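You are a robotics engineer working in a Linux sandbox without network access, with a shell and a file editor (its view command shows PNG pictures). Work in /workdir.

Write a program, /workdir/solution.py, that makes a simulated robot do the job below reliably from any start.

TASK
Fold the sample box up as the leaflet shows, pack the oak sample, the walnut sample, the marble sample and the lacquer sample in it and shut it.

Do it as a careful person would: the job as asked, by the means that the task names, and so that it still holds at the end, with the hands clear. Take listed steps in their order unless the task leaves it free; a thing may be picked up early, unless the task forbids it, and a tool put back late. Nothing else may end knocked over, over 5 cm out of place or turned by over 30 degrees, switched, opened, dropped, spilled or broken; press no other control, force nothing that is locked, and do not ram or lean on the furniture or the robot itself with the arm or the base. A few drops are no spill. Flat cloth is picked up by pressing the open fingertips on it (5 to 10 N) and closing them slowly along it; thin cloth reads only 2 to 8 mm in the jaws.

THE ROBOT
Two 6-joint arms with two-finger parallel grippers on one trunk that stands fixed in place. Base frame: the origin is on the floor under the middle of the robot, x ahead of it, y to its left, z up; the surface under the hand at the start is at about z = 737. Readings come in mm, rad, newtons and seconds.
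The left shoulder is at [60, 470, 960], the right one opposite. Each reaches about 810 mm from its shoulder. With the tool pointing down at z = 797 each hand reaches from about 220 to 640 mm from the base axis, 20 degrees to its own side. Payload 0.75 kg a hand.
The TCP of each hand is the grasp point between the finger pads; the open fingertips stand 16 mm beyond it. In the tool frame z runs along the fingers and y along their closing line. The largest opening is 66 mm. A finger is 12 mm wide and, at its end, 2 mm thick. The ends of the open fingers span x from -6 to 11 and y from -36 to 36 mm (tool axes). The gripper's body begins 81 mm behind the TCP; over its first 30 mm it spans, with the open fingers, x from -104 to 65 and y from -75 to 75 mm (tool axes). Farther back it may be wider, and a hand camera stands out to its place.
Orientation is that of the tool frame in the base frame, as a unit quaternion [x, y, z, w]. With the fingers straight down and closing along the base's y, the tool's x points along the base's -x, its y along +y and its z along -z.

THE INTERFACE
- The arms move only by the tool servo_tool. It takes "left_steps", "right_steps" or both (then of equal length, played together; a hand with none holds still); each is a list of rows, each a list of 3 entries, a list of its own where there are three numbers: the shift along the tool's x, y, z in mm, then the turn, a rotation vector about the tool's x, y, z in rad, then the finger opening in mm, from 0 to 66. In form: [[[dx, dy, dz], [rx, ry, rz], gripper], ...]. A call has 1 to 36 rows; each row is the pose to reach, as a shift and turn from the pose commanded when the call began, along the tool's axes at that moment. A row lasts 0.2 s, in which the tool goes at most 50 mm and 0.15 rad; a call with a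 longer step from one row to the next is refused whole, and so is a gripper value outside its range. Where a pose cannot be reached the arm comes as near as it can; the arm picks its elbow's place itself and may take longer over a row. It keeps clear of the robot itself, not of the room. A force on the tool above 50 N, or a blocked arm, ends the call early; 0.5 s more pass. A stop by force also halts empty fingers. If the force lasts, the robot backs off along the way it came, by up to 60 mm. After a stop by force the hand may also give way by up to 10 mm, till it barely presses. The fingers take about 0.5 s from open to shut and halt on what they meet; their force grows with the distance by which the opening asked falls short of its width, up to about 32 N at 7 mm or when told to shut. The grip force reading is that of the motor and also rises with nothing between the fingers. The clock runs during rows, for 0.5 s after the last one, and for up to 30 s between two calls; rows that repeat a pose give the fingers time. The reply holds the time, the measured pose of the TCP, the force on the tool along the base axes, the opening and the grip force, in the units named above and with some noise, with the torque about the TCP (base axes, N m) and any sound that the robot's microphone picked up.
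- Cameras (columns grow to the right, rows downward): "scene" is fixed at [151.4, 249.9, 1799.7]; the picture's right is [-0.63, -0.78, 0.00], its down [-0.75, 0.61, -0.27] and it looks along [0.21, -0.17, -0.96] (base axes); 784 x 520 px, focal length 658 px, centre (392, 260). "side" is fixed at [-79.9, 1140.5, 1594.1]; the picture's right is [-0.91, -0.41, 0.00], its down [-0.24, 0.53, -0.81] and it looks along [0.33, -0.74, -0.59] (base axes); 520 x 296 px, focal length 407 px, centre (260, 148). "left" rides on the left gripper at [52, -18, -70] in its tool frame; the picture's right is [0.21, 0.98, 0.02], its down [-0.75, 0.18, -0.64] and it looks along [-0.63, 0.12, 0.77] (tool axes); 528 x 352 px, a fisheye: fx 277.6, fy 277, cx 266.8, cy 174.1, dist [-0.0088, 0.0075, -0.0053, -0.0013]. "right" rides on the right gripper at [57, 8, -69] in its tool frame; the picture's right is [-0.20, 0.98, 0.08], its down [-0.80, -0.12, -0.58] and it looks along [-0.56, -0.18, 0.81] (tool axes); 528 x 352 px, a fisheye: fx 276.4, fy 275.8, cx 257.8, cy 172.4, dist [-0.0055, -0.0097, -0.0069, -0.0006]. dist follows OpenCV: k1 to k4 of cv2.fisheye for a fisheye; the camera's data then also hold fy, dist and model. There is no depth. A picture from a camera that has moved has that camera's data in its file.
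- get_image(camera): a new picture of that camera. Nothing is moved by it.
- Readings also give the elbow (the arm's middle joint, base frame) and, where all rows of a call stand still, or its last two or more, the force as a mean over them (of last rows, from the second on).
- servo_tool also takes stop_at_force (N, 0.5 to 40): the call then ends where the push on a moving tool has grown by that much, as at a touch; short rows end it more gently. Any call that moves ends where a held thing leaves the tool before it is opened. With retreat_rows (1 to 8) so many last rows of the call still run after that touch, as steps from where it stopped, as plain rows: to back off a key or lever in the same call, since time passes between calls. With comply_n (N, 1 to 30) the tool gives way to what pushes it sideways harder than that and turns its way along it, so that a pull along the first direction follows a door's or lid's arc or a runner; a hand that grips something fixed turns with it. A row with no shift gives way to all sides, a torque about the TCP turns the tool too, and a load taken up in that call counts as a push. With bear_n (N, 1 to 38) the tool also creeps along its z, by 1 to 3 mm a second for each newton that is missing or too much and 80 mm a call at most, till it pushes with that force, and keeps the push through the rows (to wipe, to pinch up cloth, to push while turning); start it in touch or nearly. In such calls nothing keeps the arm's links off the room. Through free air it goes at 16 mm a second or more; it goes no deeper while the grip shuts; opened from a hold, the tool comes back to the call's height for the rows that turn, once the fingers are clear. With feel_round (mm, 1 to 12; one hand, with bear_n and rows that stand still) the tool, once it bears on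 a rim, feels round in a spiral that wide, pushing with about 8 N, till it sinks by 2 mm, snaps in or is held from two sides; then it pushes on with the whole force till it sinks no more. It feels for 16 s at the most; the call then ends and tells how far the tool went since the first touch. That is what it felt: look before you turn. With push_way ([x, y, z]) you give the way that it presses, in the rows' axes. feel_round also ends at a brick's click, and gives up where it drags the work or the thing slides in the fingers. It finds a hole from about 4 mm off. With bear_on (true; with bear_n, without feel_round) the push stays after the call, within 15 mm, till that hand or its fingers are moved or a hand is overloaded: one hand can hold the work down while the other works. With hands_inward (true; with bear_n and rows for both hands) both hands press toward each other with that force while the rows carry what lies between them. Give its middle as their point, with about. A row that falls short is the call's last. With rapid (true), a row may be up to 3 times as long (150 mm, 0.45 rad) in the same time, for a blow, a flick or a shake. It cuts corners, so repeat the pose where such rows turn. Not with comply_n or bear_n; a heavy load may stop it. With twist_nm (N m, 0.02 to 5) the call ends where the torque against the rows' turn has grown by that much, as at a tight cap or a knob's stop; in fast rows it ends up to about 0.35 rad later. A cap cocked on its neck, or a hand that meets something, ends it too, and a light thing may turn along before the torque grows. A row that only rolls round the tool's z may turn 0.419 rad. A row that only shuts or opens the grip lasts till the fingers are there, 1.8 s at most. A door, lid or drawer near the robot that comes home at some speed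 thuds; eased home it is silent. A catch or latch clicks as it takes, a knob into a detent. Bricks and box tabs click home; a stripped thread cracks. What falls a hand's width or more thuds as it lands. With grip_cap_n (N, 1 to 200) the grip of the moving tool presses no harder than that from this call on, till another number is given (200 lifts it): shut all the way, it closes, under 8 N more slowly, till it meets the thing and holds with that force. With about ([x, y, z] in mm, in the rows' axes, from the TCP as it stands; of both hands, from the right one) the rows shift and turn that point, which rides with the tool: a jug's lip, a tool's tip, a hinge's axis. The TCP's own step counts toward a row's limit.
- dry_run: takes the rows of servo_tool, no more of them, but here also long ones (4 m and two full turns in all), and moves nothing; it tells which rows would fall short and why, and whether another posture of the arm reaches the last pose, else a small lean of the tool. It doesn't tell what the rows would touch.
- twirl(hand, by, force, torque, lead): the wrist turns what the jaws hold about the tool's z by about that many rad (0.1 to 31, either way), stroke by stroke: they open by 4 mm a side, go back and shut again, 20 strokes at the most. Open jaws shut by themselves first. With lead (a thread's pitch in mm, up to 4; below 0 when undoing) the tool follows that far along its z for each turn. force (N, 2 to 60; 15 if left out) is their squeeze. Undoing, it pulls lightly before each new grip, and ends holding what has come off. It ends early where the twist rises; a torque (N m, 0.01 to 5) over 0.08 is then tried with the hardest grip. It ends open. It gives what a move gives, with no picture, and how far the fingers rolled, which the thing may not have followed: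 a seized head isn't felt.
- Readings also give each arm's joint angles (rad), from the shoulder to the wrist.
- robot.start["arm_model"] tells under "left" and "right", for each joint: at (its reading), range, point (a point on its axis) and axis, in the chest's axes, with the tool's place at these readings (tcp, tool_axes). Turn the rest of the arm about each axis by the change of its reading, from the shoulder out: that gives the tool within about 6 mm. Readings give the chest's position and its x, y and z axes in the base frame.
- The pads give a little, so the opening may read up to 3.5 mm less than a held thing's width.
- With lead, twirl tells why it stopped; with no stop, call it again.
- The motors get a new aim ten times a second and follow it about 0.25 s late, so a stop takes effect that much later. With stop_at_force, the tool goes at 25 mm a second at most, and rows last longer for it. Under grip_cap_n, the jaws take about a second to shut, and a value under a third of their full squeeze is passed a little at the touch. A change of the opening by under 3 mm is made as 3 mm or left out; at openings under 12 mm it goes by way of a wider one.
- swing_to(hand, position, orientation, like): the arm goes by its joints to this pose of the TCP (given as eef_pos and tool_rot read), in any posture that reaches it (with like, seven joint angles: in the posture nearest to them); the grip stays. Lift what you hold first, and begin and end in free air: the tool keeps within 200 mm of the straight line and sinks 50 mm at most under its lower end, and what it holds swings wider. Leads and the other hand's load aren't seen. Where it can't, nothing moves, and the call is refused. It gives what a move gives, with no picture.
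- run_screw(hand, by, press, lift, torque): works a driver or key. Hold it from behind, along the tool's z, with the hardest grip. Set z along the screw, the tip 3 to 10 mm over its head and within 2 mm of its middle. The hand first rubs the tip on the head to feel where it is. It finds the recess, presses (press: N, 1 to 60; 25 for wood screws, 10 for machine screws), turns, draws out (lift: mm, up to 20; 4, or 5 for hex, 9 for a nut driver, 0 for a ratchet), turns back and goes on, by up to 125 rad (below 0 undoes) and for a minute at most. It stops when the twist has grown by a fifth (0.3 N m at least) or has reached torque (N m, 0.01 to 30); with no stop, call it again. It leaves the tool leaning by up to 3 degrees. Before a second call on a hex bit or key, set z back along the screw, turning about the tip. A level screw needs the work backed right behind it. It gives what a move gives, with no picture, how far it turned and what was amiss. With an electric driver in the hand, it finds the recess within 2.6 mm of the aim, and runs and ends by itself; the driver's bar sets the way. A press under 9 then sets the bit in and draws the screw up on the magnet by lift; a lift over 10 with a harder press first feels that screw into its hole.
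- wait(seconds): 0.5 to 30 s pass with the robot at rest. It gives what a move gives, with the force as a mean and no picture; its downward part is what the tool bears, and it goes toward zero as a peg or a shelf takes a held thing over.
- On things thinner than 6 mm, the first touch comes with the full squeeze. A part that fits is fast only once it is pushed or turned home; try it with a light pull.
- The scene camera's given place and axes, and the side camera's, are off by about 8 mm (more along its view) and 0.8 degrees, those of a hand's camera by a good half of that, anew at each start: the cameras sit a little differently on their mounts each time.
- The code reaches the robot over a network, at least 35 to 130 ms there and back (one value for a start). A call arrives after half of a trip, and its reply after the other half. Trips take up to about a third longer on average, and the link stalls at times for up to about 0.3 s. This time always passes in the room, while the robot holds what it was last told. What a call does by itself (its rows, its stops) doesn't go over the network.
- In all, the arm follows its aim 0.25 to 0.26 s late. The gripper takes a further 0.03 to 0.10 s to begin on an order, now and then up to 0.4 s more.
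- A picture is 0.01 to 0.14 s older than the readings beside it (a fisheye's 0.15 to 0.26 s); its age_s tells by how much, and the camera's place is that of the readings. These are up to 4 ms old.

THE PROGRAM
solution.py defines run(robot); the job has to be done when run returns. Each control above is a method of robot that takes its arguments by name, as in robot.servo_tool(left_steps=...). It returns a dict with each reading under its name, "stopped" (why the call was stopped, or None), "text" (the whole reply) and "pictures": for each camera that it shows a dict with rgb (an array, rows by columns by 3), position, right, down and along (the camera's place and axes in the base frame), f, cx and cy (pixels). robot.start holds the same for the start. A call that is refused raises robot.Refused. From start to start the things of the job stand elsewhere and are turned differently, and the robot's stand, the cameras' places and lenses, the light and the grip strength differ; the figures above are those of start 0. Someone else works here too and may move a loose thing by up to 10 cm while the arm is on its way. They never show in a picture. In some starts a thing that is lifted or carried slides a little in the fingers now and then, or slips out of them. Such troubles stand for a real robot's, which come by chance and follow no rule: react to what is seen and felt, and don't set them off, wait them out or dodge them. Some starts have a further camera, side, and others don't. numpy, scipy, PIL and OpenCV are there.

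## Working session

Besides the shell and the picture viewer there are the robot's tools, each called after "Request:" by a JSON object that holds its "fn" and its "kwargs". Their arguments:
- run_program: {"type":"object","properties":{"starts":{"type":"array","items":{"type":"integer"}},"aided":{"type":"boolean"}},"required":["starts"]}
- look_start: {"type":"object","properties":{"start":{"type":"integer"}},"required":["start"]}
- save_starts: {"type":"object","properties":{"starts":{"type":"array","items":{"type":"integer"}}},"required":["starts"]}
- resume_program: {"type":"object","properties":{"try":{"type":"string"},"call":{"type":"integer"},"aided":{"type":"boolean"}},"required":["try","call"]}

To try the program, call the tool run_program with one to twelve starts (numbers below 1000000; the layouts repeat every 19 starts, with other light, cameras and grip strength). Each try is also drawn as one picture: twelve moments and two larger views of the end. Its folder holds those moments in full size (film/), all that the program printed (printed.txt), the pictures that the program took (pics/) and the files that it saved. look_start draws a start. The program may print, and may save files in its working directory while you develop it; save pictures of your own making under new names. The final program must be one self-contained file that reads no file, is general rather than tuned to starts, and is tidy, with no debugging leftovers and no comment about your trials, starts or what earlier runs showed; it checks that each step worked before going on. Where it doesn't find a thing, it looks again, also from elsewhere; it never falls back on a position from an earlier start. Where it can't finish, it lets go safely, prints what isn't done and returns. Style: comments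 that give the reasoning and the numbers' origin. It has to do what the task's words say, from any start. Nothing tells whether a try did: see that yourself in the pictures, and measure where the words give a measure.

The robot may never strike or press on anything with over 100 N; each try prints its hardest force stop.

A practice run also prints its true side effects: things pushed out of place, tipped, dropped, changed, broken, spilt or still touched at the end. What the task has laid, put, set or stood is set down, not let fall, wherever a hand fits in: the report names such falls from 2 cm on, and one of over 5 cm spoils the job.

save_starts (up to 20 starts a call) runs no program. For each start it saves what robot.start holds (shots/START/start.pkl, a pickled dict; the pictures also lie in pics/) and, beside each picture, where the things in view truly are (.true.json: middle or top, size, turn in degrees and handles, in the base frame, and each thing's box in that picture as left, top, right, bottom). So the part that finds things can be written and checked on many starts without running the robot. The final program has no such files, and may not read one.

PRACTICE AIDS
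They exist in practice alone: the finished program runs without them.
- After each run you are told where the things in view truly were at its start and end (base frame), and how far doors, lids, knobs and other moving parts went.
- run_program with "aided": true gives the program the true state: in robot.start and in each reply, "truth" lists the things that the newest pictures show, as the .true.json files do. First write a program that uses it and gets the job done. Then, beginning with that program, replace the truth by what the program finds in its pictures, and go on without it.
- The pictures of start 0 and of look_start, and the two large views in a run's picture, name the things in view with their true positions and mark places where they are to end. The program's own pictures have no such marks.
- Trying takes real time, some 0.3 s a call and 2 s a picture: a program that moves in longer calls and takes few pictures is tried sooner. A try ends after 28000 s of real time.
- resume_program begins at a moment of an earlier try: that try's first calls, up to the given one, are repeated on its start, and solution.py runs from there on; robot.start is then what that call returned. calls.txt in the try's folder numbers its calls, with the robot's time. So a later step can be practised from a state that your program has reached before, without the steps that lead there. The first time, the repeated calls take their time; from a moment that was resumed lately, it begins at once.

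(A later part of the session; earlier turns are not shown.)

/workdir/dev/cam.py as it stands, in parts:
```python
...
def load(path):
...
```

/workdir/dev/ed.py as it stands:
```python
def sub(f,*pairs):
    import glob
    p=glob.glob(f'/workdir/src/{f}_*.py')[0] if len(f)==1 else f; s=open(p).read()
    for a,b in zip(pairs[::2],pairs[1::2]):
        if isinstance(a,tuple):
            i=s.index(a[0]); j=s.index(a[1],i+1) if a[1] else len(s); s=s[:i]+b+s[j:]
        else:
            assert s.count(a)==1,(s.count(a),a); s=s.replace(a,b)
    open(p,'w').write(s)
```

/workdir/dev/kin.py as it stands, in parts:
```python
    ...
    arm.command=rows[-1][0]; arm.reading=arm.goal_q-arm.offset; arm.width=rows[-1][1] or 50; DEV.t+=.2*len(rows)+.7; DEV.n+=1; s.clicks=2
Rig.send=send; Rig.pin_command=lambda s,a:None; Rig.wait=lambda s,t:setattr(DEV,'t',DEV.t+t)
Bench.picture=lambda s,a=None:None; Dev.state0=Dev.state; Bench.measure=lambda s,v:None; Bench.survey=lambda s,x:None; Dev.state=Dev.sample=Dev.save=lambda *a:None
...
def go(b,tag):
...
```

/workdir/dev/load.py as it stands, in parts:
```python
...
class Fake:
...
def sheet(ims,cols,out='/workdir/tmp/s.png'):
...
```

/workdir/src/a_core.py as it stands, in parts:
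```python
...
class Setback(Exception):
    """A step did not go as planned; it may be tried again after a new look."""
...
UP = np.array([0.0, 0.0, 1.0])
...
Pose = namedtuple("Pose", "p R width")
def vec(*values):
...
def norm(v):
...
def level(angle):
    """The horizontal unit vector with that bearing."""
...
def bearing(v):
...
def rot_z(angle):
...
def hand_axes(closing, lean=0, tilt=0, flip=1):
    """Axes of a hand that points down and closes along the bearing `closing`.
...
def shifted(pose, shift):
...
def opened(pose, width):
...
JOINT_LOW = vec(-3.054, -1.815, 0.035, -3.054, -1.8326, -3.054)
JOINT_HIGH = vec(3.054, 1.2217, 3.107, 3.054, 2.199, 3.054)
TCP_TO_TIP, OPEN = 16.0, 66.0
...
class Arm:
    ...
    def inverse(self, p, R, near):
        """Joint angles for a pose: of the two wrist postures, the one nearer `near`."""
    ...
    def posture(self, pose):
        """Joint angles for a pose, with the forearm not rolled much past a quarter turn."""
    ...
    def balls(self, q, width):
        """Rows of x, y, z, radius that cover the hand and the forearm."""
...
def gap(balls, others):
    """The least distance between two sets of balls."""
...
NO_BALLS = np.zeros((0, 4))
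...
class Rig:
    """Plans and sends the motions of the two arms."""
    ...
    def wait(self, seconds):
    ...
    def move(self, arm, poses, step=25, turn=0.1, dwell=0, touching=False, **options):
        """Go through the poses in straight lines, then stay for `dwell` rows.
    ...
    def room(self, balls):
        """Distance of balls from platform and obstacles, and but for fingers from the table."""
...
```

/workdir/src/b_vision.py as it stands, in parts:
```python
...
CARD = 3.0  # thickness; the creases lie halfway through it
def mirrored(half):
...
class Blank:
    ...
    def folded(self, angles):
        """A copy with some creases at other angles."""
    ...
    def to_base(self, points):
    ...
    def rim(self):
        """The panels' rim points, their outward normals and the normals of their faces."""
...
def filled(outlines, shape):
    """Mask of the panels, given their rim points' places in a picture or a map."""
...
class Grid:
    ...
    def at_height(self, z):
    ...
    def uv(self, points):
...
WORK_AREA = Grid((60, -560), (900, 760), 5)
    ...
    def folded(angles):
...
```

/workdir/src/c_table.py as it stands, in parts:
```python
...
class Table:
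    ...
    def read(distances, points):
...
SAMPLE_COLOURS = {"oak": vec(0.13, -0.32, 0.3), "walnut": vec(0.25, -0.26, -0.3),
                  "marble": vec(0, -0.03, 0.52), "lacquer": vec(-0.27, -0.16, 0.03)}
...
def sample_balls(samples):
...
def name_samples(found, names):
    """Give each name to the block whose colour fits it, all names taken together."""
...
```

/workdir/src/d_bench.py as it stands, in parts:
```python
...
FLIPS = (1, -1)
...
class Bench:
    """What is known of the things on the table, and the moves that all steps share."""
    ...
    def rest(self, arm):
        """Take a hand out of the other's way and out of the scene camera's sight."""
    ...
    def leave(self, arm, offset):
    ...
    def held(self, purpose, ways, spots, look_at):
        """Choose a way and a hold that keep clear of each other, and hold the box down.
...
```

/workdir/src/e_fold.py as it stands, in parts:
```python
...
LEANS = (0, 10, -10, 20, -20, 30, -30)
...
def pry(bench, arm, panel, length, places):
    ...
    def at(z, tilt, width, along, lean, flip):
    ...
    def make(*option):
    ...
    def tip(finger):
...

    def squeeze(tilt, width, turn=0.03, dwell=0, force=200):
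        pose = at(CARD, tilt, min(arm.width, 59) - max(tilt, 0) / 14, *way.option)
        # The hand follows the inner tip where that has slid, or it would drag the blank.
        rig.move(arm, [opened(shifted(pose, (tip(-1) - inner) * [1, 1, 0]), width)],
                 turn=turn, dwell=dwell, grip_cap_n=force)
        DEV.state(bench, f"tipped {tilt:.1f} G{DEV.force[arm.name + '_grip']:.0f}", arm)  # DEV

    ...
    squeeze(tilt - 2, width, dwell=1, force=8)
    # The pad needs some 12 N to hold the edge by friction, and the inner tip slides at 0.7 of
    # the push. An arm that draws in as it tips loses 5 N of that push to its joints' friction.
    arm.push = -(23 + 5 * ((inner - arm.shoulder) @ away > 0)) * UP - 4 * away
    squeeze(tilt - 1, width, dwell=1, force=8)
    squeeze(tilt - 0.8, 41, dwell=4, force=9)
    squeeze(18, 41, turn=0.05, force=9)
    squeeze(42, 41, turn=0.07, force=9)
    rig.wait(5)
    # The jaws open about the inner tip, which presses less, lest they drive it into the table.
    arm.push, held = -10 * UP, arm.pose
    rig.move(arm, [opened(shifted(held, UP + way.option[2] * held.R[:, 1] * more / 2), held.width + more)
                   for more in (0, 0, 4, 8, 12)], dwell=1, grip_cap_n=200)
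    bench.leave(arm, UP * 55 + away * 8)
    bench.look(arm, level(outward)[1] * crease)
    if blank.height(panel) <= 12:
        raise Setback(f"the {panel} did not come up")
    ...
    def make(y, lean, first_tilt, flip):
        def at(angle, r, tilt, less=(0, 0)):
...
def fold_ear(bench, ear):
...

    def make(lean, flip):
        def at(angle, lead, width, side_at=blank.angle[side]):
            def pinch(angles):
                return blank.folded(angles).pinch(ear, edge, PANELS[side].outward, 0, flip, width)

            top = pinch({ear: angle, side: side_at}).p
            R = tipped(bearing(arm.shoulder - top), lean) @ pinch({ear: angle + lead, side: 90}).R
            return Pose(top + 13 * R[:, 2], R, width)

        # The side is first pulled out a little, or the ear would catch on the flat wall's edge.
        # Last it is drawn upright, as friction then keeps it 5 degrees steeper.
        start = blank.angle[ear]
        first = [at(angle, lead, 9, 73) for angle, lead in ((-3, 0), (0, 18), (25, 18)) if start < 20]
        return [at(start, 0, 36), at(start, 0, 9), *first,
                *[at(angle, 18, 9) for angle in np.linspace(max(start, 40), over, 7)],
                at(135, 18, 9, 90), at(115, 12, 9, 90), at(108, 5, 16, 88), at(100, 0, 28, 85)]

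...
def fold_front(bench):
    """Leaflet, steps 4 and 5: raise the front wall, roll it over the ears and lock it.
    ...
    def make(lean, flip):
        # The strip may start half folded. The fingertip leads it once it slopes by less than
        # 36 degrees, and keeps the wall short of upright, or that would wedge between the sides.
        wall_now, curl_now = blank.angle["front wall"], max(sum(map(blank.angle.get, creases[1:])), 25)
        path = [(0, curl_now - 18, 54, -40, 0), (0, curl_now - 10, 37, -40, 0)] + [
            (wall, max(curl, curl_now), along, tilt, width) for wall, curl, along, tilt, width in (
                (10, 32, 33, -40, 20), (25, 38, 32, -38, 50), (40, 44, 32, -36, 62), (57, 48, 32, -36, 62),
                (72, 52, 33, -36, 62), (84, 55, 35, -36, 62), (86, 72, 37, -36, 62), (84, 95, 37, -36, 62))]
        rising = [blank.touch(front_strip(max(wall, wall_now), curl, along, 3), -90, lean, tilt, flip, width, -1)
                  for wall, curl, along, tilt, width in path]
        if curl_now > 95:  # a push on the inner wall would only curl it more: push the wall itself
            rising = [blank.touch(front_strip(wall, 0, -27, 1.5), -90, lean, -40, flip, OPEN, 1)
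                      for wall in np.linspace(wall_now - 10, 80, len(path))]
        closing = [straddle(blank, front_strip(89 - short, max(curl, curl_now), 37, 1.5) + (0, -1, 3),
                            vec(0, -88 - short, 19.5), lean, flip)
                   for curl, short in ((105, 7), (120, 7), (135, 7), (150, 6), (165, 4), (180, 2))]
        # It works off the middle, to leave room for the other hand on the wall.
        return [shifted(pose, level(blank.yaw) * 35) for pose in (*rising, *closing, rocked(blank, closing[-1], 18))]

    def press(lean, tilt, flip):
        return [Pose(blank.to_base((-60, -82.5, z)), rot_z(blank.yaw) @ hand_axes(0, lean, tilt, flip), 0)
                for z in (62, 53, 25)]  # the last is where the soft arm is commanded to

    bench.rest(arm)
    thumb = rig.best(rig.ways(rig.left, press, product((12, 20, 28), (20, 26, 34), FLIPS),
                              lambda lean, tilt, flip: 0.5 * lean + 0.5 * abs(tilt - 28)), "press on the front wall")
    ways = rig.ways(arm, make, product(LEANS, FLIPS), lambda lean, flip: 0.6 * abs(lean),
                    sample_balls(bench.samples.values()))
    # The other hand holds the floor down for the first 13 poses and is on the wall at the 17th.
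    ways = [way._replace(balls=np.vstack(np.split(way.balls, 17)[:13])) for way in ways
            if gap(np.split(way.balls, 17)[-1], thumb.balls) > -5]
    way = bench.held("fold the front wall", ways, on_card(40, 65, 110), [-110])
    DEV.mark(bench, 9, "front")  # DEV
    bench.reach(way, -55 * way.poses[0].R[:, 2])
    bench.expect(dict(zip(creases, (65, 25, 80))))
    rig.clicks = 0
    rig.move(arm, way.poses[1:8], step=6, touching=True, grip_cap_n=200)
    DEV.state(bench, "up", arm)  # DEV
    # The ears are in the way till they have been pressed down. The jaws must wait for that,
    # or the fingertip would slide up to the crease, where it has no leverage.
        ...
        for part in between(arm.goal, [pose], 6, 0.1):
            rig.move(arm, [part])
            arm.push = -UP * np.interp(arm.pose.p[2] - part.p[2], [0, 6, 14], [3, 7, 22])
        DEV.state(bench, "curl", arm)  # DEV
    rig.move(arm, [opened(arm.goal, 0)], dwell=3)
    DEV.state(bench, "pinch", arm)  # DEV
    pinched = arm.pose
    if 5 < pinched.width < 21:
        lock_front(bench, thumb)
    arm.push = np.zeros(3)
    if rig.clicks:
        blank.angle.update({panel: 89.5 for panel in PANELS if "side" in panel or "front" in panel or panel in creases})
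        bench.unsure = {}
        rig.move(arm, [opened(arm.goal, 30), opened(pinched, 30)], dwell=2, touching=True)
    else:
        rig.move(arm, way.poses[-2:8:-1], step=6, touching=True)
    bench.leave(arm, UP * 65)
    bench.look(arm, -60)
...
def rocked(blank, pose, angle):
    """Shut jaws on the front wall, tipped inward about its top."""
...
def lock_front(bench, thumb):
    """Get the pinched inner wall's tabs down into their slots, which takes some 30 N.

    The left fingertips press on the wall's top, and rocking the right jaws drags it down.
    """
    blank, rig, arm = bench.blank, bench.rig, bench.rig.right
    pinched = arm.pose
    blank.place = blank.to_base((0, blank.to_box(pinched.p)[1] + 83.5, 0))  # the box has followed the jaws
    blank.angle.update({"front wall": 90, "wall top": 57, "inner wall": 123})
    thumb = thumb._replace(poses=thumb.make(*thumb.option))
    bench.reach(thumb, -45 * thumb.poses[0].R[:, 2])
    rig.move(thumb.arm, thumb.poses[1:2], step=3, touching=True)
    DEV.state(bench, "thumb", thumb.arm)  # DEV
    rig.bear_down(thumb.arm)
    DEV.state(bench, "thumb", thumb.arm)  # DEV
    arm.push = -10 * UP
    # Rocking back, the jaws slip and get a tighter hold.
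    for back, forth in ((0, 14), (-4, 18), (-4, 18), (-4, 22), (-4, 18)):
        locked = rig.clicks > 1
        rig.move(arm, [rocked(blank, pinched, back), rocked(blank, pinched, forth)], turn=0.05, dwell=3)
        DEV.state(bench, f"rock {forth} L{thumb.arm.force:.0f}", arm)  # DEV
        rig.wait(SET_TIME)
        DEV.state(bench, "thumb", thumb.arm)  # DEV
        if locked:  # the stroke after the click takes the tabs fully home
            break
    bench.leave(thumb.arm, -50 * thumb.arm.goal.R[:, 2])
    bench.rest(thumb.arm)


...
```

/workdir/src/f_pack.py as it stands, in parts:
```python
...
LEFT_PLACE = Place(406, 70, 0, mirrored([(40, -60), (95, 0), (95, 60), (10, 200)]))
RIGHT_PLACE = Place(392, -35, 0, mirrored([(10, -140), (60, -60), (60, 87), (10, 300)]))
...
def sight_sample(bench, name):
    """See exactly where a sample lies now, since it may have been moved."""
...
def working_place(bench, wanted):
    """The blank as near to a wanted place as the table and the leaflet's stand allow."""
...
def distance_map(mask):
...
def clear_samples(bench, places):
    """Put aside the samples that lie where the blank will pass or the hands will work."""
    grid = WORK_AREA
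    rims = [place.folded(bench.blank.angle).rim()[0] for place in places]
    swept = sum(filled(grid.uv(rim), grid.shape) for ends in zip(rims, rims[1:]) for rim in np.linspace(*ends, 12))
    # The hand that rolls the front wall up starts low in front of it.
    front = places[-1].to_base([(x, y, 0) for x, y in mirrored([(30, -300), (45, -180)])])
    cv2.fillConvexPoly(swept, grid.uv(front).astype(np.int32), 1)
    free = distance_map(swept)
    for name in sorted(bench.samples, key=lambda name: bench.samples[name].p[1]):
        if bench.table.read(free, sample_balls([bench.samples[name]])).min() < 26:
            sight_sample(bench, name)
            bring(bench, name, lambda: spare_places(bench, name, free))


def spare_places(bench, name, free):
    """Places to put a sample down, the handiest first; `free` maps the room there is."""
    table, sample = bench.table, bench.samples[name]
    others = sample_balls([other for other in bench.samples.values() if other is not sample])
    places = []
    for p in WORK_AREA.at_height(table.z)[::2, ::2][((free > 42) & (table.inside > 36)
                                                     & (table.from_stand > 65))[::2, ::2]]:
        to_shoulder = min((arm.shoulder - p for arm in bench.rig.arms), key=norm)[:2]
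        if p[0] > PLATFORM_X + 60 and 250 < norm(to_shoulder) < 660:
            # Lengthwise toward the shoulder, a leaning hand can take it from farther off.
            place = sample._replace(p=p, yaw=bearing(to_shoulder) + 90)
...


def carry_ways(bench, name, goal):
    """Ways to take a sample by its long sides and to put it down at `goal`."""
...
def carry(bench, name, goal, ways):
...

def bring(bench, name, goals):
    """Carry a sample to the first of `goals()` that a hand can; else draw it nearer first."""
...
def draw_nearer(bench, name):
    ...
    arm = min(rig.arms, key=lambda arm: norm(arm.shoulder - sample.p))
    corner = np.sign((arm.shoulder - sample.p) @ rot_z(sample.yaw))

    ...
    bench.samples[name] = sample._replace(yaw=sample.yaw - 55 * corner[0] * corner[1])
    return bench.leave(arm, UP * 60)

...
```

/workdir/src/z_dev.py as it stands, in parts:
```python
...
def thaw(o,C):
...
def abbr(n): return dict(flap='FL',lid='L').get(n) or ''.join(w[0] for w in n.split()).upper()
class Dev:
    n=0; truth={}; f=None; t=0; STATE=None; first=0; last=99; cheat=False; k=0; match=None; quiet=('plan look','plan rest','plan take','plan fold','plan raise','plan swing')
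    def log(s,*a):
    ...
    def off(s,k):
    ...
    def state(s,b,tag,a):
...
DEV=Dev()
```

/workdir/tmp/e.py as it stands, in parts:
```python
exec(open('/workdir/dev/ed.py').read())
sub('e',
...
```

```bash
cd /workdir && python3 - <<'E'
exec(open('/workdir/dev/ed.py').read())
sub('e', ('    def squeeze(tilt', '    rig.wait(5)'),
'''    def squeeze(tilt, turn=0.03, dwell=0, width=41):
        # The hand follows the inner tip where that has slid, or it would drag the blank.
        # The grip is light: a hard one makes the inner tip slide and the edge slip off.
        pose = at(CARD, tilt, min(arm.width, 59) - max(tilt, 0) / 14, *way.option)
        rig.move(arm, [opened(shifted(pose, (tip(-1) - inner) * [1, 1, 0]), width)],
                 turn=turn, dwell=dwell, grip_cap_n=9)
        DEV.state(bench, f"tipped {tilt:.1f} G{arm.grip:.0f}", arm)  # DEV

    # The jaws shut with the outer tip just off the table, which may end short of it.
    # Then that tip goes right down, to have all of the edge's height to hold on to.
    tilt = -np.degrees(((drop if drop < 4.5 else CARD) - 1) / OPEN)
    rig.move(arm, [at(CARD, tilt, OPEN, *way.option)], turn=0.03)
    inner, outer, away = tip(-1), tip(1), level(outward + blank.yaw)
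    squeeze(tilt, dwell=5)
    if (outer - tip(1)) @ away < 2:  # it still sticks to the table
        squeeze(tilt + 0.9, dwell=3)
    loose = arm.width - 1
    squeeze(tilt - 2, dwell=1, width=loose)
    # An arm that draws in as it tips loses 6 N of its push to the friction in its joints.
    arm.push = -(21 + 6 * ((inner - arm.shoulder) @ away > 0)) * UP - 4 * away
    squeeze(tilt - 1, dwell=1, width=loose)
    squeeze(tilt - 0.8, dwell=4)
    squeeze(18, turn=0.05)
    squeeze(38, turn=0.07)
''')
E
cat src/c_table.py | sed -n 1,62p; cat > tmp/m5.py <<'E'
exec(open('/workdir/dev/load.py').read())
ims=[]
for L in (5,10,12):
    if L==5: b=thaw(pickle.loads(zlib.decompress(open('runs/094_start5/state_1.pkz','rb').read()))[0],{})
    else:
        b=Bench(Fake(L)); b.table,b.blank,F=pickle.load(open('/workdir/tmp/tables.pkl','rb'))[L]; b.samples=name_samples(F,list(SAMPLE_COLOURS))
    places=[b.blank,working_place(b,LEFT_PLACE),working_place(b,RIGHT_PLACE)]; print([(p.place[:2].round(),round(p.yaw)) for p in places])
    grid=WORK_AREA; rims=[p.rim()[0] for p in places]
    swept=sum(filled(grid.uv(r),grid.shape) for e in zip(rims,rims[1:]) for r in np.linspace(*e,12))
    front=places[-1].to_base([(x,y,0) for x,y in mirrored([(30,-300),(45,-180)])]); cv2.fillConvexPoly(swept,grid.uv(front).astype(np.int32),1)
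    free=distance_map(swept); t=b.table; P=grid.at_height(t.z)
    im=np.zeros((*grid.shape,3),np.uint8); im[t.inside>0]=90; im[t.from_stand<5]=(200,0,200); im[swept>0]+=np.uint8([70,40,0])
    d=np.min([norm((P-a.shoulder)[...,:2]) for a in b.rig.arms],0)
    im[(free>42)&(t.inside>36)&(t.from_stand>65)&(P[...,0]>252)&(d>250)&(d<660)]=(0,160,0); im[abs(d-600)<1]=255
    for s in b.samples.values(): cv2.circle(im,tuple(grid.uv(s.p).astype(int).tolist()),int(30/grid.cell),(0,0,255),2)
    for r,c in zip(rims,((255,255,0),(0,255,255),(255,0,0))):
        for u in grid.uv(r): cv2.circle(im,tuple(u.astype(int).tolist()),0,c,-1)
    ims.append(im)
print(grid.shape,grid.cell,P[0,0],P[-1,-1]); sheet(ims,3)
E
python3 tmp/m5.py
```

```text
# ---------------------------------------------------------------- table and samples

def merged(views, grid, heights):
    """Map of 1 where things lie at all of the heights, -1 for bare table, 0 for unseen."""
    total = weights = 1e-9
    for view in views:
        places = [view.project(grid.at_height(z)) for z in heights]
        seen = np.all([sample_at(view.hidden, uv, 1) == 0 for uv in places], axis=0)
        # A near camera shows more detail.
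        weight = seen * (view.focal[0] / norm(grid.at_height(heights[0]) - view.p)) ** 4
        total = total + weight * np.min([sample_at(view.thing, uv) for uv in places], axis=0)
        weights = weights + weight
    return np.float32(total / weights * (weights > 1e-6))


def largest_part(mask):
    labels, count = ndimage.label(mask)
    return labels == 1 + np.argmax(np.bincount(labels.ravel(), minlength=2)[1:]) if count else mask


class Table:
    """Where the table's top is, and what stands on it besides the blank and the samples."""

    def __init__(self, views, blank):
        grid = WORK_AREA
        self.z = blank.place[2]
        things = merged(views, grid, [self.z])
        covered = ndimage.binary_dilation(filled(grid.uv(blank.rim()[0]), grid.shape))
        bare = ndimage.binary_opening(things < -0.3, iterations=2)
        bare &= largest_part(bare | ndimage.binary_dilation(covered, iterations=2))
        top = np.zeros(grid.shape, np.uint8)
        cv2.fillConvexPoly(top, cv2.convexHull(np.argwhere(bare | covered)[:, ::-1].astype(np.int32)), 1)
        # Distance from the table's edge, negative beyond it.
        self.inside = grid.cell * (ndimage.distance_transform_edt(top)
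                                   - ndimage.distance_transform_edt(1 - top))
        # Whatever is wider than two samples is the leaflet's stand.
        stand = ndimage.binary_closing(things > 0.3, iterations=1) & (top > 0) & ~covered
        stand &= ndimage.binary_dilation(ndimage.binary_erosion(stand, iterations=10),
                                         np.ones((3, 3)), iterations=14)
        stand = ndimage.binary_fill_holes(stand)
        stand[-1, -1] = True  # so that distances exist even without a stand
        self.from_stand = grid.cell * ndimage.distance_transform_edt(~stand)
        # It rises by 265 mm over 193 mm, away from the blank.
        back = grid.cell * ndimage.distance_transform_edt(~covered)
        heights = np.minimum(1.4 * (back - back[stand].min()), 265)
        self.obstacles = vec(*[(*grid.xy[i, j], self.z + z, 12)
                               for i, j in np.argwhere(stand) if i % 4 == j % 4 == 0 and back[i, j] < 300
                               for z in np.arange(heights[i, j] - 12, -13, -60)]).reshape(-1, 4)

    def bare(self, blank):
        """Points of the top that neither the blank nor the stand cover."""
        covered = filled(WORK_AREA.uv(blank.rim()[0]), WORK_AREA.shape)
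        return WORK_AREA.at_height(self.z)[(self.inside > 5) & (self.from_stand > 10) & (covered == 0)][None]

    @staticmethod
    def read(distances, points):
        cells = np.round(WORK_AREA.uv(points)[..., ::-1]).astype(int)
        cells = np.clip(cells, 0, np.subtract(WORK_AREA.shape, 1))
        return distances[cells[..., 0], cells[..., 1]]

[(array([302., 251.]), 48), (array([406.,  62.]), 4), (array([400., -11.]), 8)]
[(array([319., 122.]), 24), (array([406.,  54.]), 12), (array([392., -35.]), 0)]
[(array([278., 240.]), 42), (array([406.,  70.]), 0), (array([424.,  21.]), 16)]
(168, 264) 5 [  60.   -560.    739.54] [895.   755.   739.54]
```

View /workdir/tmp/s.png

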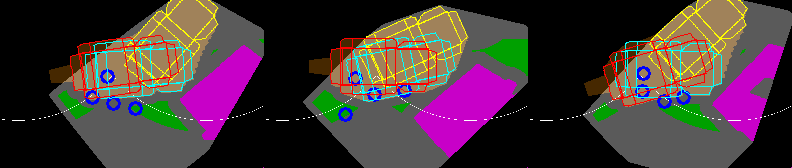

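```bash
cd /workdir && grep -h "look" runs/094_start{6,9}/log.txt | tail -8 | cut -c1-120; python3 - <<'E'
exec(open('/workdir/dev/load.py').read())
for r in ('094_start6','094_start9'):
    b=thaw(pickle.loads(zlib.decompress(open(f'runs/{r}/state_14.pkz','rb').read()))[0],{}); print(b.blank.place,{abbr(k):round(v) for k,v in b.blank.angle.items()})
ang=b.blank.angle
b=thaw(pickle.loads(zlib.decompress(open('runs/094_start5/state_1.pkz','rb').read()))[0],{})
b.blank=working_place(b,RIGHT_PLACE).folded(ang); s=b.samples['oak']; b.samples={}
t0=time.time()
for x in (560,600,640,680):
    row=[]
    for y in (50,100,150,200,250,300,350):
        p=vec(x,y,s.p[2]); b.samples['oak']=s._replace(p=p,yaw=bearing(b.rig.left.shoulder-p)+90)
        m=[max([w.margin for w in carry_ways(b,'oak',s._replace(p=b.blank.to_base((u,v,CARD)),yaw=b.blank.yaw))],default=-1) for u,v in((33,37),(-33,-36))]
        row.append('%d/%d'%tuple(m))
    print(x,row)
print(time.time()-t0)
E
```

```text
#551   look 0.93 [394. -38.] 1 err 0,2,-1,0 WT=90 FL=-1(est 3)
#560   look 0.95 [394. -38.] 1 err 0,2,-1,0 BW=38
#575   look 0.96 [394. -38.] 1 err 1,2,-1,0 
#589   look 0.96 [394. -38.] 0 err -1,2,-1,0 
#600   look 0.96 [396. -37.] 0 err 1,3,-1,0 BW=35
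#676   look 0.96 [393. -39.] 0 err 0,1,-1,0 RW=91
#687   look 0.91 [392. -44.] 0 err 0,-1,-1,0 
#712   look 0.87 [394. -47.] 1 err 1,-1,-1,0 RW=89(est 92) LW=91(est 97)
[398.46 -27.9  738.37] {'F': 0, 'FW': 89, 'WT': 89, 'IW': 90, 'BW': 31, 'L': 5, 'FL': 64, 'RS': 91, 'LS': 90, 'RFE': 89, 'LFE': 89, 'RBE': 90, 'LBE': 91, 'RW': 93, 'LW': 93}
[395.57 -37.44 737.08] {'F': 0, 'FW': 90, 'WT': 89, 'IW': 90, 'BW': 35, 'L': 0, 'FL': 65, 'RS': 91, 'LS': 91, 'RFE': 89, 'LFE': 89, 'RBE': 92, 'LBE': 90, 'RW': 93, 'LW': 97}
560 ['8/18', '13/18', '8/9', '-1/-1', '-1/-1', '-1/-1', '-1/-1']
600 ['6/13', '14/18', '10/13', '14/9', '-1/-1', '-1/-1', '-1/-1']
640 ['-1/-1', '5/13', '12/12', '5/13', '9/9', '-1/-1', '-1/-1']
680 ['-1/-1', '-1/-1', '-1/9', '-1/0', '1/10', '-1/0', '-1/-1']
25.96371078491211
```

```bash
cd /workdir && python3 - <<'E'
exec(open('/workdir/dev/ed.py').read())
sub('f', 'lambda: spare_places(bench, name, free))', 'lambda: spare_places(bench, name, free, bench.rig.arms))',
 '''def spare_places(bench, name, free):
    """Places to put a sample down, the handiest first; `free` maps the room there is."""''',
 '''def spare_places(bench, name, free, arms):
    """Places to put a sample down, the handiest for `arms` first; `free` maps the room there is."""''',
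 'for arm in bench.rig.arms), key=norm)[:2]', 'for arm in arms), key=norm)[:2]',
 '250 < norm(to_shoulder) < 660', '250 < norm(to_shoulder) < 675',
 ('def bring(', '    corner = np.sign'),
'''def carry_to_any(bench, name, goals):
    """Carry a sample to the first goal that a hand can take it to; tells whether there was one."""
    for goal in goals:
        ways = carry_ways(bench, name, goal)
        if ways:
            carry(bench, name, goal, ways)
            return True
    return False


def bring(bench, name, goals):
    """Carry a sample to one of `goals()`.

    If no hand can, it is first put where the nearer hand gets a better hold of it, and
    after that where the other hand does.
    """
    free = distance_map(filled(WORK_AREA.uv(bench.blank.rim()[0]), WORK_AREA.shape))
    for choose in (min, max, min, max):
        if carry_to_any(bench, name, goals()):
            return
        sample = bench.samples[name]
        arm = choose(bench.rig.arms, key=lambda arm: norm(arm.shoulder - sample.p))
        if not carry_to_any(bench, name, spare_places(bench, name, free, [arm])) and choose is min:
            turn_sample(bench, name, arm)
        sight_sample(bench, name)
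    raise Setback(f"no hand can carry the {name} sample")


def turn_sample(bench, name, arm):
    """Turn a sample that lies too far off to be gripped.

    A hand reaches far only if it leans, which it can do along the sample's length. So
    the sample's near corner is pushed round till its end points at the shoulder.
    """
    rig, sample = bench.rig, bench.samples[name]
''', '    return bench.leave(arm, UP * 60)', '    bench.leave(arm, UP * 60)')
E
cat dev/kin2.sh; dev/kin2.sh "plan carry|turn the|tight" runs/094_start5/state_1.pkz 10 12 16 5 | cut -c1-110
```

```text
#!/bin/bash
# kin2.sh pattern items... (two processes)
p=$1; shift; a=("$@"); h=$(( (${#a[@]}+1)/2 ))
python3 /workdir/dev/kin.py "-g$p" "${a[@]:0:$h}" > /workdir/tmp/k1.txt 2>&1 &
python3 /workdir/dev/kin.py "-g$p" "${a[@]:$h}" > /workdir/tmp/k2.txt 2>&1; wait
cat /workdir/tmp/k1.txt /workdir/tmp/k2.txt | sed -E 's/([0-9]+)\.[0-9]*/\1/g; s/ +/ /g; s/ 7[0-9][0-9] ?\]/]/g; s/ 1 ?\] to/]>/g; s/^ #[0-9]+ //; s/pushed //' | cut -c1-150 | awk '/^##/{print ""; printf "%s\n", $0; next} {printf "%s | ", $0}'; echo
Traceback (most recent call last): |  File "/workdir/dev/kin.py", line 30, in <module> |  go(b,a) |  ~~^^^^^ |
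## 16 ok t=1236 n=407 cpu=17
plan carry the walnut sample right (-12, 0, -1, -1) 24 24 | plan carry the oak sample right (-24, 0, -1, -1) 3
## 5 FAIL 9 fold and lock the front wall: no hand reaches to fold the front wall t=872 n=331 cpu=14
plan carry the walnut sample right (24, 0, 1, 0) 39 39 | plan carry the lacquer sample right (24, 0, 1, 0) 38 
```

```bash
cd /workdir && tail -3 tmp/k1.txt; sed -i "s/^Rig.send=send;/Arm.grip=Arm.force=0; Rig.send=send;/" dev/kin.py; dev/kin2.sh "plan carry|turn the|tight|goal" runs/094_start5/state_1.pkz 10 12 5 | sed 's/plan carry the //g; s/ sample//g'
```

```text
    DEV.state(bench, f"tipped {tilt:.1f} G{arm.grip:.0f}", arm)  # DEV
                                           ^^^^^^^^
AttributeError: 'Arm' object has no attribute 'grip'

## runs/094_start5/state_1pkz FAIL 9 fold and lock the front wall: no hand reaches to fold the front wall t=784 n=290 cpu=13
goal [406 62] 4 | walnut right (24, 0, 1, 0) 43 43 | lacquer right (24, 0, 1, 0) 35 35 | oak right (36, -10, 1, 0) 5 5 | oak left (-12, 0, -1, 0) 47 47 | goal [406 62] 4 | oak left (-12, 0, -1, 0) 32 32 | goal [406 62] 4 | goal [406 62] 4 | goal [400 -11] 8 | goal [400 -11] 8 | 
## 10 FAIL 15 pack the walnut: no hand can carry the walnut t=1045 n=358 cpu=46
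goal [406 54] 12 | marble right (0, 0, 1, 0) 46 46 | lacquer right (24, 0, 1, 0) 8 8 | walnut left (24, 10, 1, 0) 22 22 | goal [406 54] 12 | goal [406 54] 12 | goal [392 -35] 0 | oak right (24, 10, 1, 1) 2 2 | walnut left (-12, -10, -1, 0) 0 0 | walnut left (-12, 0, -1, 0) 1 1 | tight travel left [2, 1, 0, 1, -1] | 
## 12 FAIL 9 fold and lock the front wall: no hand reaches to fold the front wall t=845 n=308 cpu=8
goal [406 70] 0 | oak right (24, 0, 1, 0) 6 6 | walnut right (36, 0, 1, 0) 24 24 | marble left (-24, -10, -1, 0) 14 14 | lacquer left (12, 0, 1, 0) 41 41 | goal [406 70] 0 | goal [406 70] 0 | lacquer left (-24, 0, -1, 0) 35 35 | goal [406 70] 0 | goal [406 70] 0 | goal [406 70] 0 | goal [424 21] 16 | 
## 5 FAIL 9 fold and lock the front wall: no hand reaches to fold the front wall t=872 n=331 cpu=13
goal [406 62] 4 | walnut right (24, 0, 1, 0) 39 39 | lacquer right (24, 0, 1, 0) 38 38 | oak right (36, -10, 1, 0) 10 10 | oak left (-12, 0, -1, 0) 47 47 | goal [406 62] 4 | goal [406 62] 4 | goal [406 62] 4 | oak left (-12, 0, -1, 0) 43 43 | goal [406 62] 4 | marble left (36, 0, 1, 0) 30 30 | goal [406 62] 4 | goal [400 -19] 8 | goal [400 -19] 8 | 
```

```bash
cd /workdir && cat > tmp/f5.py <<'E'
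exec(open('/workdir/dev/kin.py').read().split('PAT=')[0])
W=Rig.ways
def ways(s,arm,make,options,cost=lambda *o:0,avoid=NO_BALLS):
    options=list(options); f=W(s,arm,make,options,cost,avoid)
    if len(make(*options[0]))==17:
        for o in options:
            P=make(*o); q=first=arm.posture(P[0]); M=[]
            for p in P:
                last,q=q,arm.inverse(p.p,p.R,q); B=arm.balls(q,p.width)
                M.append((200*(min(*(q-JOINT_LOW),*(JOINT_HIGH-q))-.05),200*(q[2]-.4),200*(q[4]*np.sign(first[4])-.15),40*(1.2-abs(q[3]-last[3])),s.room(B)+10,gap(B,avoid)+3))
            M=np.array(M)
            if M.min()>-25: print(o,M.min(0).round(),M.argmin(0),round(gap(B,TH[0].balls)))
    return f
TH=[0]; Bst=Rig.best
def best(s,w,p):
    r=Bst(s,w,p)
    if 'press on' in p: TH[0]=r
    return r
Rig.ways=ways; Rig.best=best
for f in sys.argv[1:]:
    b=thaw(pickle.loads(zlib.decompress(open(f,'rb').read()))[0],{}); print(b.blank.place,b.blank.yaw,[s.p[:2] for s in b.samples.values()])
    try: fold_front(b)
    except Setback as e: print(e)
E
python3 tmp/f5.py tmp/fail_5.pkz tmp/fail_12.pkz tmp/fail_kz.pkz
```

```text
[402.66 -19.46 745.4 ] 9.533712230788865 [array([610., 260.]), array([ 550., -240.]), array([610.,  80.]), array([ 610., -160.])]
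#0 plan press on the front wall left (20, 26, 1) 35 35
(0, -1) [ 26.  87. 135.  38.  36.  26.] [16 16 11 16  0  0] -6
(10, -1) [-10.  16. 185.  39.  35.  25.] [16 16 11 16  0  0] -4
(-10, -1) [ 47. 131.  86.  36.  35.  28.] [16 16 11 12  0  0] -7
(-20, -1) [ 65. 173.  34.  27.  32.  33.] [16 16 12 12  0  0] -32
no hand reaches to fold the front wall
[422.09  24.65 739.54] 17.179052308323627 [array([ 590., -200.]), array([ 630., -120.]), array([610., 120.]), array([630., 220.])]
#0 plan press on the front wall left (12, 26, 1) 22 22
(-10, -1) [-13.  14. 123.  38.  35.  21.] [16 16 11 16  0  0] -21
(-20, -1) [ 27. 100.  68.  34.  32.  27.] [16 16 11 12  0  0] -26
(-30, -1) [ 46. 149.  12.  21.  27.  33.] [16 16 12 12  0  0] -48
no hand reaches to fold the front wall
[404.12 -15.37 744.93] 10.500279346598383 [array([610., 220.]), array([ 550., -230.]), array([603., 117.]), array([ 610., -160.])]
#0 plan press on the front wall left (20, 26, 1) 36 36
(0, -1) [ 21.  77. 139.  38.  36.  23.] [16 16 11 16  0  0] -6
(10, -1) [-25. -14. 190.  38.  35.  21.] [16 16 11 16  0  0] -15
(-10, -1) [ 44. 125.  90.  36.  35.  24.] [16 16 11 12  0  0] -7
(-20, -1) [ 62. 168.  37.  28.  32.  28.] [16 16 12 12  0  0] -32
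no hand reaches to fold the front wall
```

```bash
cd /workdir && python3 - <<'E'
exec(open('/workdir/dev/ed.py').read())
sub('e', '''    def make(lean, flip):
        # The strip may start''', '''    def make(end, lean, flip):
        # The strip may start''',
 ('        # It works off the middle', '    way = bench.held("fold the front wall"'),
'''        # It works toward one end, to leave room for the other hand on the wall.
        return [shifted(pose, level(blank.yaw) * 35 * end) for pose in (*rising, *closing, rocked(blank, closing[-1], 18))]

    def press(end, lean, tilt, flip):
        return [Pose(blank.to_base((-60 * end, -82.5, z)), rot_z(blank.yaw) @ hand_axes(0, lean, tilt * end, flip), 0)
                for z in (62, 53, 25)]  # the last is where the soft arm is commanded to

    def thumbs_for(way):
        last = np.split(way.balls, 17)[-1]
        return [thumb._replace(margin=margin) for thumb in thumbs if thumb.option[0] == way.option[0]
                and (margin := min(thumb.margin, 2 * gap(last, thumb.balls) + 16)) > 0]

    bench.rest(arm)
    thumbs = rig.ways(rig.left, press, product((1, -1), (12, 20, 28, 35), (12, 20, 26, 34, 42), FLIPS),
                      lambda end, lean, tilt, flip: 0.5 * abs(lean - 18) + 0.3 * abs(tilt - 28))
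    ways = rig.ways(arm, make, product((1, -1), LEANS, FLIPS), lambda end, lean, flip: 0.6 * abs(lean),
                    sample_balls(bench.samples.values()))
    thumb = {way.option: rig.best(thumbs_for(way), "press on the front wall") for way in ways if thumbs_for(way)}
    # The other hand holds the floor down for the first 13 poses and is on the wall at the 17th.
    ways = [way._replace(balls=np.vstack(np.split(way.balls, 17)[:13]), cost=way.cost + thumb[way.option].cost,
                         margin=min(way.margin, thumb[way.option].margin)) for way in ways if way.option in thumb]
''', 'lock_front(bench, thumb)\n    arm.push', 'lock_front(bench, thumb[way.option])\n    arm.push')
E
cat > tmp/f5.py <<'E'
exec(open('/workdir/dev/kin.py').read().split('PAT=')[0])
for f in sys.argv[1:]:
    b=thaw(pickle.loads(zlib.decompress(open(f,'rb').read()))[0],{}); print(b.blank.place,b.blank.yaw,[b.table.read(b.table.inside,b.blank.to_base((x,-83,0))) for x in(-60,-35,60)])
    try: fold_front(b)
    except Setback as e: print(e)
E
python3 tmp/f5.py tmp/fail_5.pkz tmp/fail_12.pkz runs/094_start6/state_9.pkz runs/094_start9/state_9.pkz
```

```text
[402.66 -19.46 745.4 ] 9.533712230788865 [np.float64(-5.0), np.float64(21.21875), np.float64(104.0625)]
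#0 plan press on the front wall left (1, 20, 34, 1) 28 28
#0 plan press on the front wall left (1, 20, 42, 1) 24 24
#0 held fold the front wall (1, 0, -1) 26 ((0, 40, 2), 0, 0, -1, 66.0) 23 26 False
[422.09  24.65 739.54] 17.179052308323627 [np.float64(-5.0), np.float64(21.21875), np.float64(103.0625)]
no hand reaches to fold the front wall
[391.18 -32.47 738.11] 1.0562535961682236 [np.float64(150.0), np.float64(174.625), np.float64(195.0)]
#34 plan lift the inner wall right (0, 0, -1) 32 32
#50 plan press on the front wall left (1, 20, 34, 1) 22 22
#50 plan press on the front wall left (1, 20, 34, 1) 22 22
#50 plan press on the front wall left (1, 12, 34, 1) 15 15
#50 held fold the front wall (1, 0, -1) 22 ((0, 40, 2), 0, 0, -1, 66.0) 25 22 False
[395.01 -35.13 736.94] 1.4017240151984967 [np.float64(110.0), np.float64(135.0), np.float64(230.0)]
#84 plan lift the inner wall right (0, 0, -1) 31 31
#100 plan press on the front wall left (1, 20, 34, 1) 26 26
#100 plan press on the front wall left (1, 20, 34, 1) 26 26
#100 plan press on the front wall left (1, 20, 42, 1) 20 20
#100 held fold the front wall (1, 0, -1) 21 ((0, 40, 2), 0, 0, -1, 66.0) 23 21 False
```

```bash
cd /workdir && cat > tmp/f6.py <<'E'
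exec(open('/workdir/dev/kin.py').read().split('PAT=')[0])
W=Rig.ways; S={}
def ways(s,arm,make,options,cost=lambda *o:0,avoid=NO_BALLS):
    options=list(options); n=len(make(*options[0]))
    if n==3: options=list(product((1,-1),(-10,0,12,20,28,35,42,50),(-10,0,12,26,34,42,50,58),FLIPS))
    f=W(s,arm,make,options,cost,avoid); S[n]=f
    if n==17:
        for w in f:
            last=np.split(w.balls,17)[-1]
            L=sorted([(round(min(t.margin,2*gap(last,t.balls)+16)),round(t.margin),round(gap(last,t.balls)),t.option[1:]) for t in S[3] if t.option[0]==w.option[0]])[::-1]
            print(w.option,round(w.margin),L[:4])
    return f
Rig.ways=ways
for f in sys.argv[1:]:
    b=thaw(pickle.loads(zlib.decompress(open(f,'rb').read()))[0],{}); print(b.blank.place,b.blank.yaw); DEV.f=io.StringIO()
    try: fold_front(b)
    except Setback as e: print(e)
E
python3 tmp/f6.py tmp/fail_5.pkz tmp/fail_12.pkz
```

```text
[402.66 -19.46 745.4 ] 9.533712230788865
(1, 0, -1) 26 [(38, 38, 14, (28, 42, 1)), (38, 38, 14, (28, 42, -1)), (37, 37, 13, (35, 42, 1)), (37, 37, 13, (35, 42, -1))]
(1, -10, -1) 28 [(24, 29, 4, (20, 42, 1)), (24, 29, 4, (20, 42, -1)), (21, 38, 3, (28, 42, 1)), (21, 38, 3, (28, 42, -1))]
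(1, -20, -1) 27 [(1, 1, -7, (20, 58, 1)), (1, 1, -7, (20, 58, -1)), (-4, 21, -10, (20, 50, 1)), (-4, 21, -10, (20, 50, -1))]
(-1, 0, -1) 36 [(-8, 4, -12, (50, 12, 1)), (-22, 4, -19, (50, 12, -1)), (-44, 20, -30, (50, 0, 1)), (-48, 18, -32, (35, -10, -1))]
(-1, 10, -1) 35 [(-24, 4, -20, (50, 12, 1)), (-29, 20, -23, (50, 0, 1)), (-43, 14, -29, (42, 0, 1)), (-50, 28, -33, (50, -10, 1))]
(-1, -10, -1) 32 [(-1, 4, -9, (50, 12, 1)), (-1, 4, -9, (50, 12, -1)), (-27, 14, -22, (42, 0, -1)), (-32, 20, -24, (50, 0, -1))]
(-1, 20, -1) 26 [(-37, 4, -26, (50, 12, 1)), (-57, 4, -37, (50, 12, -1)), (-62, 27, -39, (50, -10, -1)), (-68, 20, -42, (50, 0, -1))]
(-1, -20, -1) 5 [(13, 20, -1, (50, 0, -1)), (9, 20, -4, (50, 0, 1)), (4, 4, -3, (50, 12, 1)), (4, 4, -3, (50, 12, -1))]
[422.09  24.65 739.54] 17.179052308323627
(1, -20, -1) 27 [(2, 11, -7, (20, 58, 1)), (2, 11, -7, (20, 58, -1)), (0, 5, -8, (28, 58, 1)), (0, 5, -8, (28, 58, -1))]
(1, -30, -1) 12 [(-28, 11, -22, (20, 58, 1)), (-28, 11, -22, (20, 58, -1)), (-30, 5, -23, (28, 58, 1)), (-30, 5, -23, (28, 58, -1))]
(-1, 0, -1) 30 [(-1, 7, -9, (50, 26, 1)), (-1, 7, -9, (50, 26, -1)), (-8, 26, -12, (50, 12, 1)), (-22, 26, -19, (50, 12, -1))]
(-1, -10, -1) 35 [(-1, 26, -9, (50, 12, 1)), (-1, 26, -9, (50, 12, -1)), (-1, 7, -9, (50, 26, 1)), (-1, 7, -9, (50, 26, -1))]
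(-1, -20, -1) 28 [(13, 27, -1, (50, 0, -1)), (10, 26, -3, (50, 12, 1)), (10, 26, -3, (50, 12, -1)), (9, 28, -4, (50, 0, 1))]
```

```bash
cd /workdir && python3 - <<'E'
exec(open('/workdir/dev/ed.py').read())
sub('e', 'def make(end, lean, flip):', 'def make(x, lean, flip):',
 ('        # It works toward one end', '    way = bench.held("fold the front wall"'),
'''        # It works off the middle, to leave room for the other hand on the wall.
        return [shifted(pose, level(blank.yaw) * x) for pose in (*rising, *closing, rocked(blank, closing[-1], 18))]

    def press(lean, tilt, flip):
        return [Pose(blank.to_base((-60, -82.5, z)), rot_z(blank.yaw) @ hand_axes(0, lean, tilt, flip), 0)
                for z in (62, 53, 25)]  # the last is where the soft arm is commanded to

    bench.rest(arm)
    presses = rig.ways(rig.left, press, product((12, 20, 28), (20, 26, 34, 42), FLIPS),
                       lambda lean, tilt, flip: 0.5 * abs(lean - 18) + 0.5 * abs(tilt - 26))
    ways, thumbs = [], {}
    for way in rig.ways(arm, make, product((35, 48, 60), LEANS, FLIPS), lambda x, lean, flip: 0.4 * x + 0.6 * abs(lean),
                        sample_balls(bench.samples.values())):
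        # The other hand holds the floor down for the first 13 poses and is on the wall at the last.
        balls = np.split(way.balls, len(way.poses))
        beside = [thumb for thumb in presses if gap(balls[-1], thumb.balls) > -2]
        if beside:
            thumbs[way.option] = rig.best(beside, "press on the front wall")
            ways.append(way._replace(balls=np.vstack(balls[:13]), cost=way.cost + thumbs[way.option].cost))
''', 'lock_front(bench, thumb[way.option])', 'lock_front(bench, thumbs[way.option])')
E
python3 tmp/f5.py tmp/fail_5.pkz tmp/fail_12.pkz runs/094_start6/state_9.pkz | cut -c1-100;  sed -i "s/quiet=('plan look',/quiet=('plan press','plan look',/" src/z_dev.py; sed -i 's/^    DEV.state(bench, "thumb", thumb.arm)  # DEV\n    rig.bear/XX/' src/e_fold.py; python3 - <<'E'
exec(open('/workdir/dev/ed.py').read())
sub('e','''    DEV.state(bench, "thumb", thumb.arm)  # DEV
    rig.bear_down''','''    DEV.state(bench, f"thumb {thumb.option}", thumb.arm)  # DEV
    rig.bear_down''')
E
dev/kin2.sh "plan carry|turn the|tight|held fold the front w" runs/094_start5/state_1.pkz 10 12 5 | sed 's/plan carry the //g; s/ sample//g'
```

```text
[402.66 -19.46 745.4 ] 9.533712230788865 [np.float64(-5.0), np.float64(21.21875), np.float64(104.062
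#0 plan press on the front wall left (20, 34, 1) 33 33
#0 plan press on the front wall left (20, 34, 1) 33 33
#0 plan press on the front wall left (20, 26, 1) 35 35
#0 plan press on the front wall left (20, 26, 1) 35 35
#0 plan press on the front wall left (20, 42, 1) 29 29
#0 plan press on the front wall left (20, 26, 1) 35 35
#0 plan press on the front wall left (20, 26, 1) 35 35
#0 plan press on the front wall left (20, 34, 1) 33 33
#0 held fold the front wall (35, 0, -1) 26 ((0, 40, 2), 0, 0, -1, 66.0) 23 26 False
[422.09  24.65 739.54] 17.179052308323627 [np.float64(-5.0), np.float64(21.21875), np.float64(103.06
#32 plan press on the front wall left (28, 42, 1) 42 42
#32 plan press on the front wall left (20, 42, 1) 34 34
#32 held fold the front wall (48, -20, -1) 16 ((0, 40, 2), 0, 0, -1, 66.0) 23 16 False
[391.18 -32.47 738.11] 1.0562535961682236 [np.float64(150.0), np.float64(174.625), np.float64(195.0)
#66 plan lift the inner wall right (0, 0, -1) 32 32
#82 plan press on the front wall left (20, 34, 1) 22 22
#82 plan press on the front wall left (20, 26, 1) 30 30
#82 plan press on the front wall left (20, 34, 1) 22 22
#82 plan press on the front wall left (20, 26, 1) 30 30
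#82 plan press on the front wall left (20, 26, 1) 30 30
#82 plan press on the front wall left (20, 26, 1) 30 30
#82 plan press on the front wall left (20, 26, 1) 30 30
#82 plan press on the front wall left (20, 26, 1) 30 30
#82 plan press on the front wall left (20, 26, 1) 30 30
#82 plan press on the front wall left (20, 34, 1) 22 22
#82 held fold the front wall (35, 0, -1) 36 ((0, 40, 2), 0, 0, -1, 66.0) 25 29 False

## runs/094_start5/state_1pkz ok t=1294 n=453 cpu=19
walnut right (24, 0, 1, 0) 43 43 | lacquer right (24, 0, 1, 0) 35 35 | oak right (36, -10, 1, 0) 5 5 | oak left (-12, 0, -1, 0) 47 47 | oak left (-12, 0, -1, 0) 32 32 | held fold the front wall (35, 0, -1) 21 ((0, 40, 2), 0, 0, -1, 66) 23 21 False | oak left (-12, 0, -1, 0) 6 6 | walnut right (0, 0, -1, 0) 8 8 | marble left (24, 0, 1, 0) 11 11 | lacquer right (-24, 0, -1, 0) 9 9 | 
## 10 FAIL 15 pack the walnut: no hand can carry the walnut t=1045 n=358 cpu=45
marble right (0, 0, 1, 0) 46 46 | lacquer right (24, 0, 1, 0) 8 8 | walnut left (24, 10, 1, 0) 22 22 | held fold the front wall (35, 0, -1) 36 ((0, 40, 2), 0, 0, -1, 66) 23 29 False | oak right (24, 10, 1, 1) 2 2 | walnut left (-12, -10, -1, 0) 0 0 | walnut left (-12, 0, -1, 0) 1 1 | tight travel left [2, 1, 0, 1, -1] | 
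## 12 ok t=1376 n=471 cpu=14
oak right (24, 0, 1, 0) 6 6 | walnut right (36, 0, 1, 0) 24 24 | marble left (-24, -10, -1, 0) 14 14 | lacquer left (12, 0, 1, 0) 41 41 | lacquer left (-24, 0, -1, 0) 35 35 | held fold the front wall (48, -20, -1) 16 ((0, 40, 2), 0, 0, -1, 66) 23 16 False | oak right (-24, 10, -1, 0) 6 6 | walnut right (-24, 0, -1, 0) 3 3 | marble left (-24, 0, -1, 0) 11 11 | lacquer left (-12, 0, -1, 0) 8 8 | 
## 5 ok t=1395 n=494 cpu=20
walnut right (24, 0, 1, 0) 39 39 | lacquer right (24, 0, 1, 0) 38 38 | oak right (36, -10, 1, 0) 10 10 | oak left (-12, 0, -1, 0) 47 47 | oak left (-12, 0, -1, 0) 43 43 | marble left (36, 0, 1, 0) 30 30 | held fold the front wall (35, 0, -1) 26 ((0, 40, 2), 0, 0, -1, 66) 23 26 False | oak left (-12, -10, -1, 0) 2 2 | walnut right (-24, 0, -1, 0) 11 11 | marble left (-36, -10, -1, 0) 2 2 | lacquer right (-24, 0, -1, 0) 9 9 | 
```

```bash
cd /workdir && cat > tmp/f7.py <<'E'
exec(open('/workdir/dev/kin.py').read().split('for a in sys.argv[1:]')[0])
C=carry
def carry(b,name,goal,ways):
    s=b.samples[name]; print('   ',name,s.p[:2].round(),round(s.yaw),'->',goal.p[:2].round(),round(goal.yaw)); C(b,name,goal,ways)
for a in sys.argv[1:]:
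    b=Bench(Fake(int(a))); b.table,b.blank,F=pickle.load(open('/workdir/tmp/tables.pkl','rb'))[int(a)]; b.samples=name_samples(F,list(SAMPLE_COLOURS)); b.rig.obstacles=b.table.obstacles; b.rig.table_z=b.table.z
    for arm in b.rig.arms: b.rest(arm)
    PAT='xxx'; go(b,a)
E
python3 tmp/f7.py 10 > tmp/a.txt & python3 tmp/f7.py 5 12; wait; cat tmp/a.txt
```

```text
    walnut [546. -99.] 100 -> [ 550. -240.] -65
    lacquer [438. -21.] 88 -> [ 610. -160.] -61
    oak [576.   3.] 156 -> [360.   0.] 213
    oak [360.   0.] 213 -> [590. 230.] 246
    oak [590. 230.] 246 -> [610. 260.] 249
    marble [603. 117.] 36 -> [610.  80.] 235
    oak [610. 260.] 249 -> [441. -50.] 10
    walnut [ 550. -240.] -65 -> [429.  22.] 10
    marble [610.  80.] 235 -> [364.  12.] 10
    lacquer [ 610. -160.] -61 -> [376. -60.] 10
## 5 ok t=1395 n=494 cpu=20
    oak [519.  12.] 128 -> [ 590. -200.] -63
    walnut [426.  18.] 88 -> [ 630. -120.] -58
    marble [567. 120.] 152 -> [610. 120.] 238
    lacquer [549. 219.] 80 -> [600. 230.] 246
    lacquer [600. 230.] 246 -> [630. 220.] 246
    oak [ 590. -200.] -63 -> [443.  70.] 17
    walnut [ 630. -120.] -58 -> [380.  50.] 17
    marble [610. 120.] 238 -> [464.   0.] 17
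    lacquer [630. 220.] 246 -> [401. -19.] 17
## 12 ok t=1376 n=471 cpu=14
    marble [ 450. -105.] 88 -> [ 550. -230.] -64
    lacquer [534.  -9.] 120 -> [ 570. -320.] -74
    walnut [513. 144.] 124 -> [590. 150.] 239
    oak [ 630. -153.] 68 -> [429.   2.] -1
    walnut [590. 150.] 239 -> [570. 140.] 237
    walnut [570. 140.] 237 -> [560. 130.] 236
## 10 FAIL 15 pack the walnut sample: no hand can carry the walnut sample t=1045 n=358 cpu=46
```

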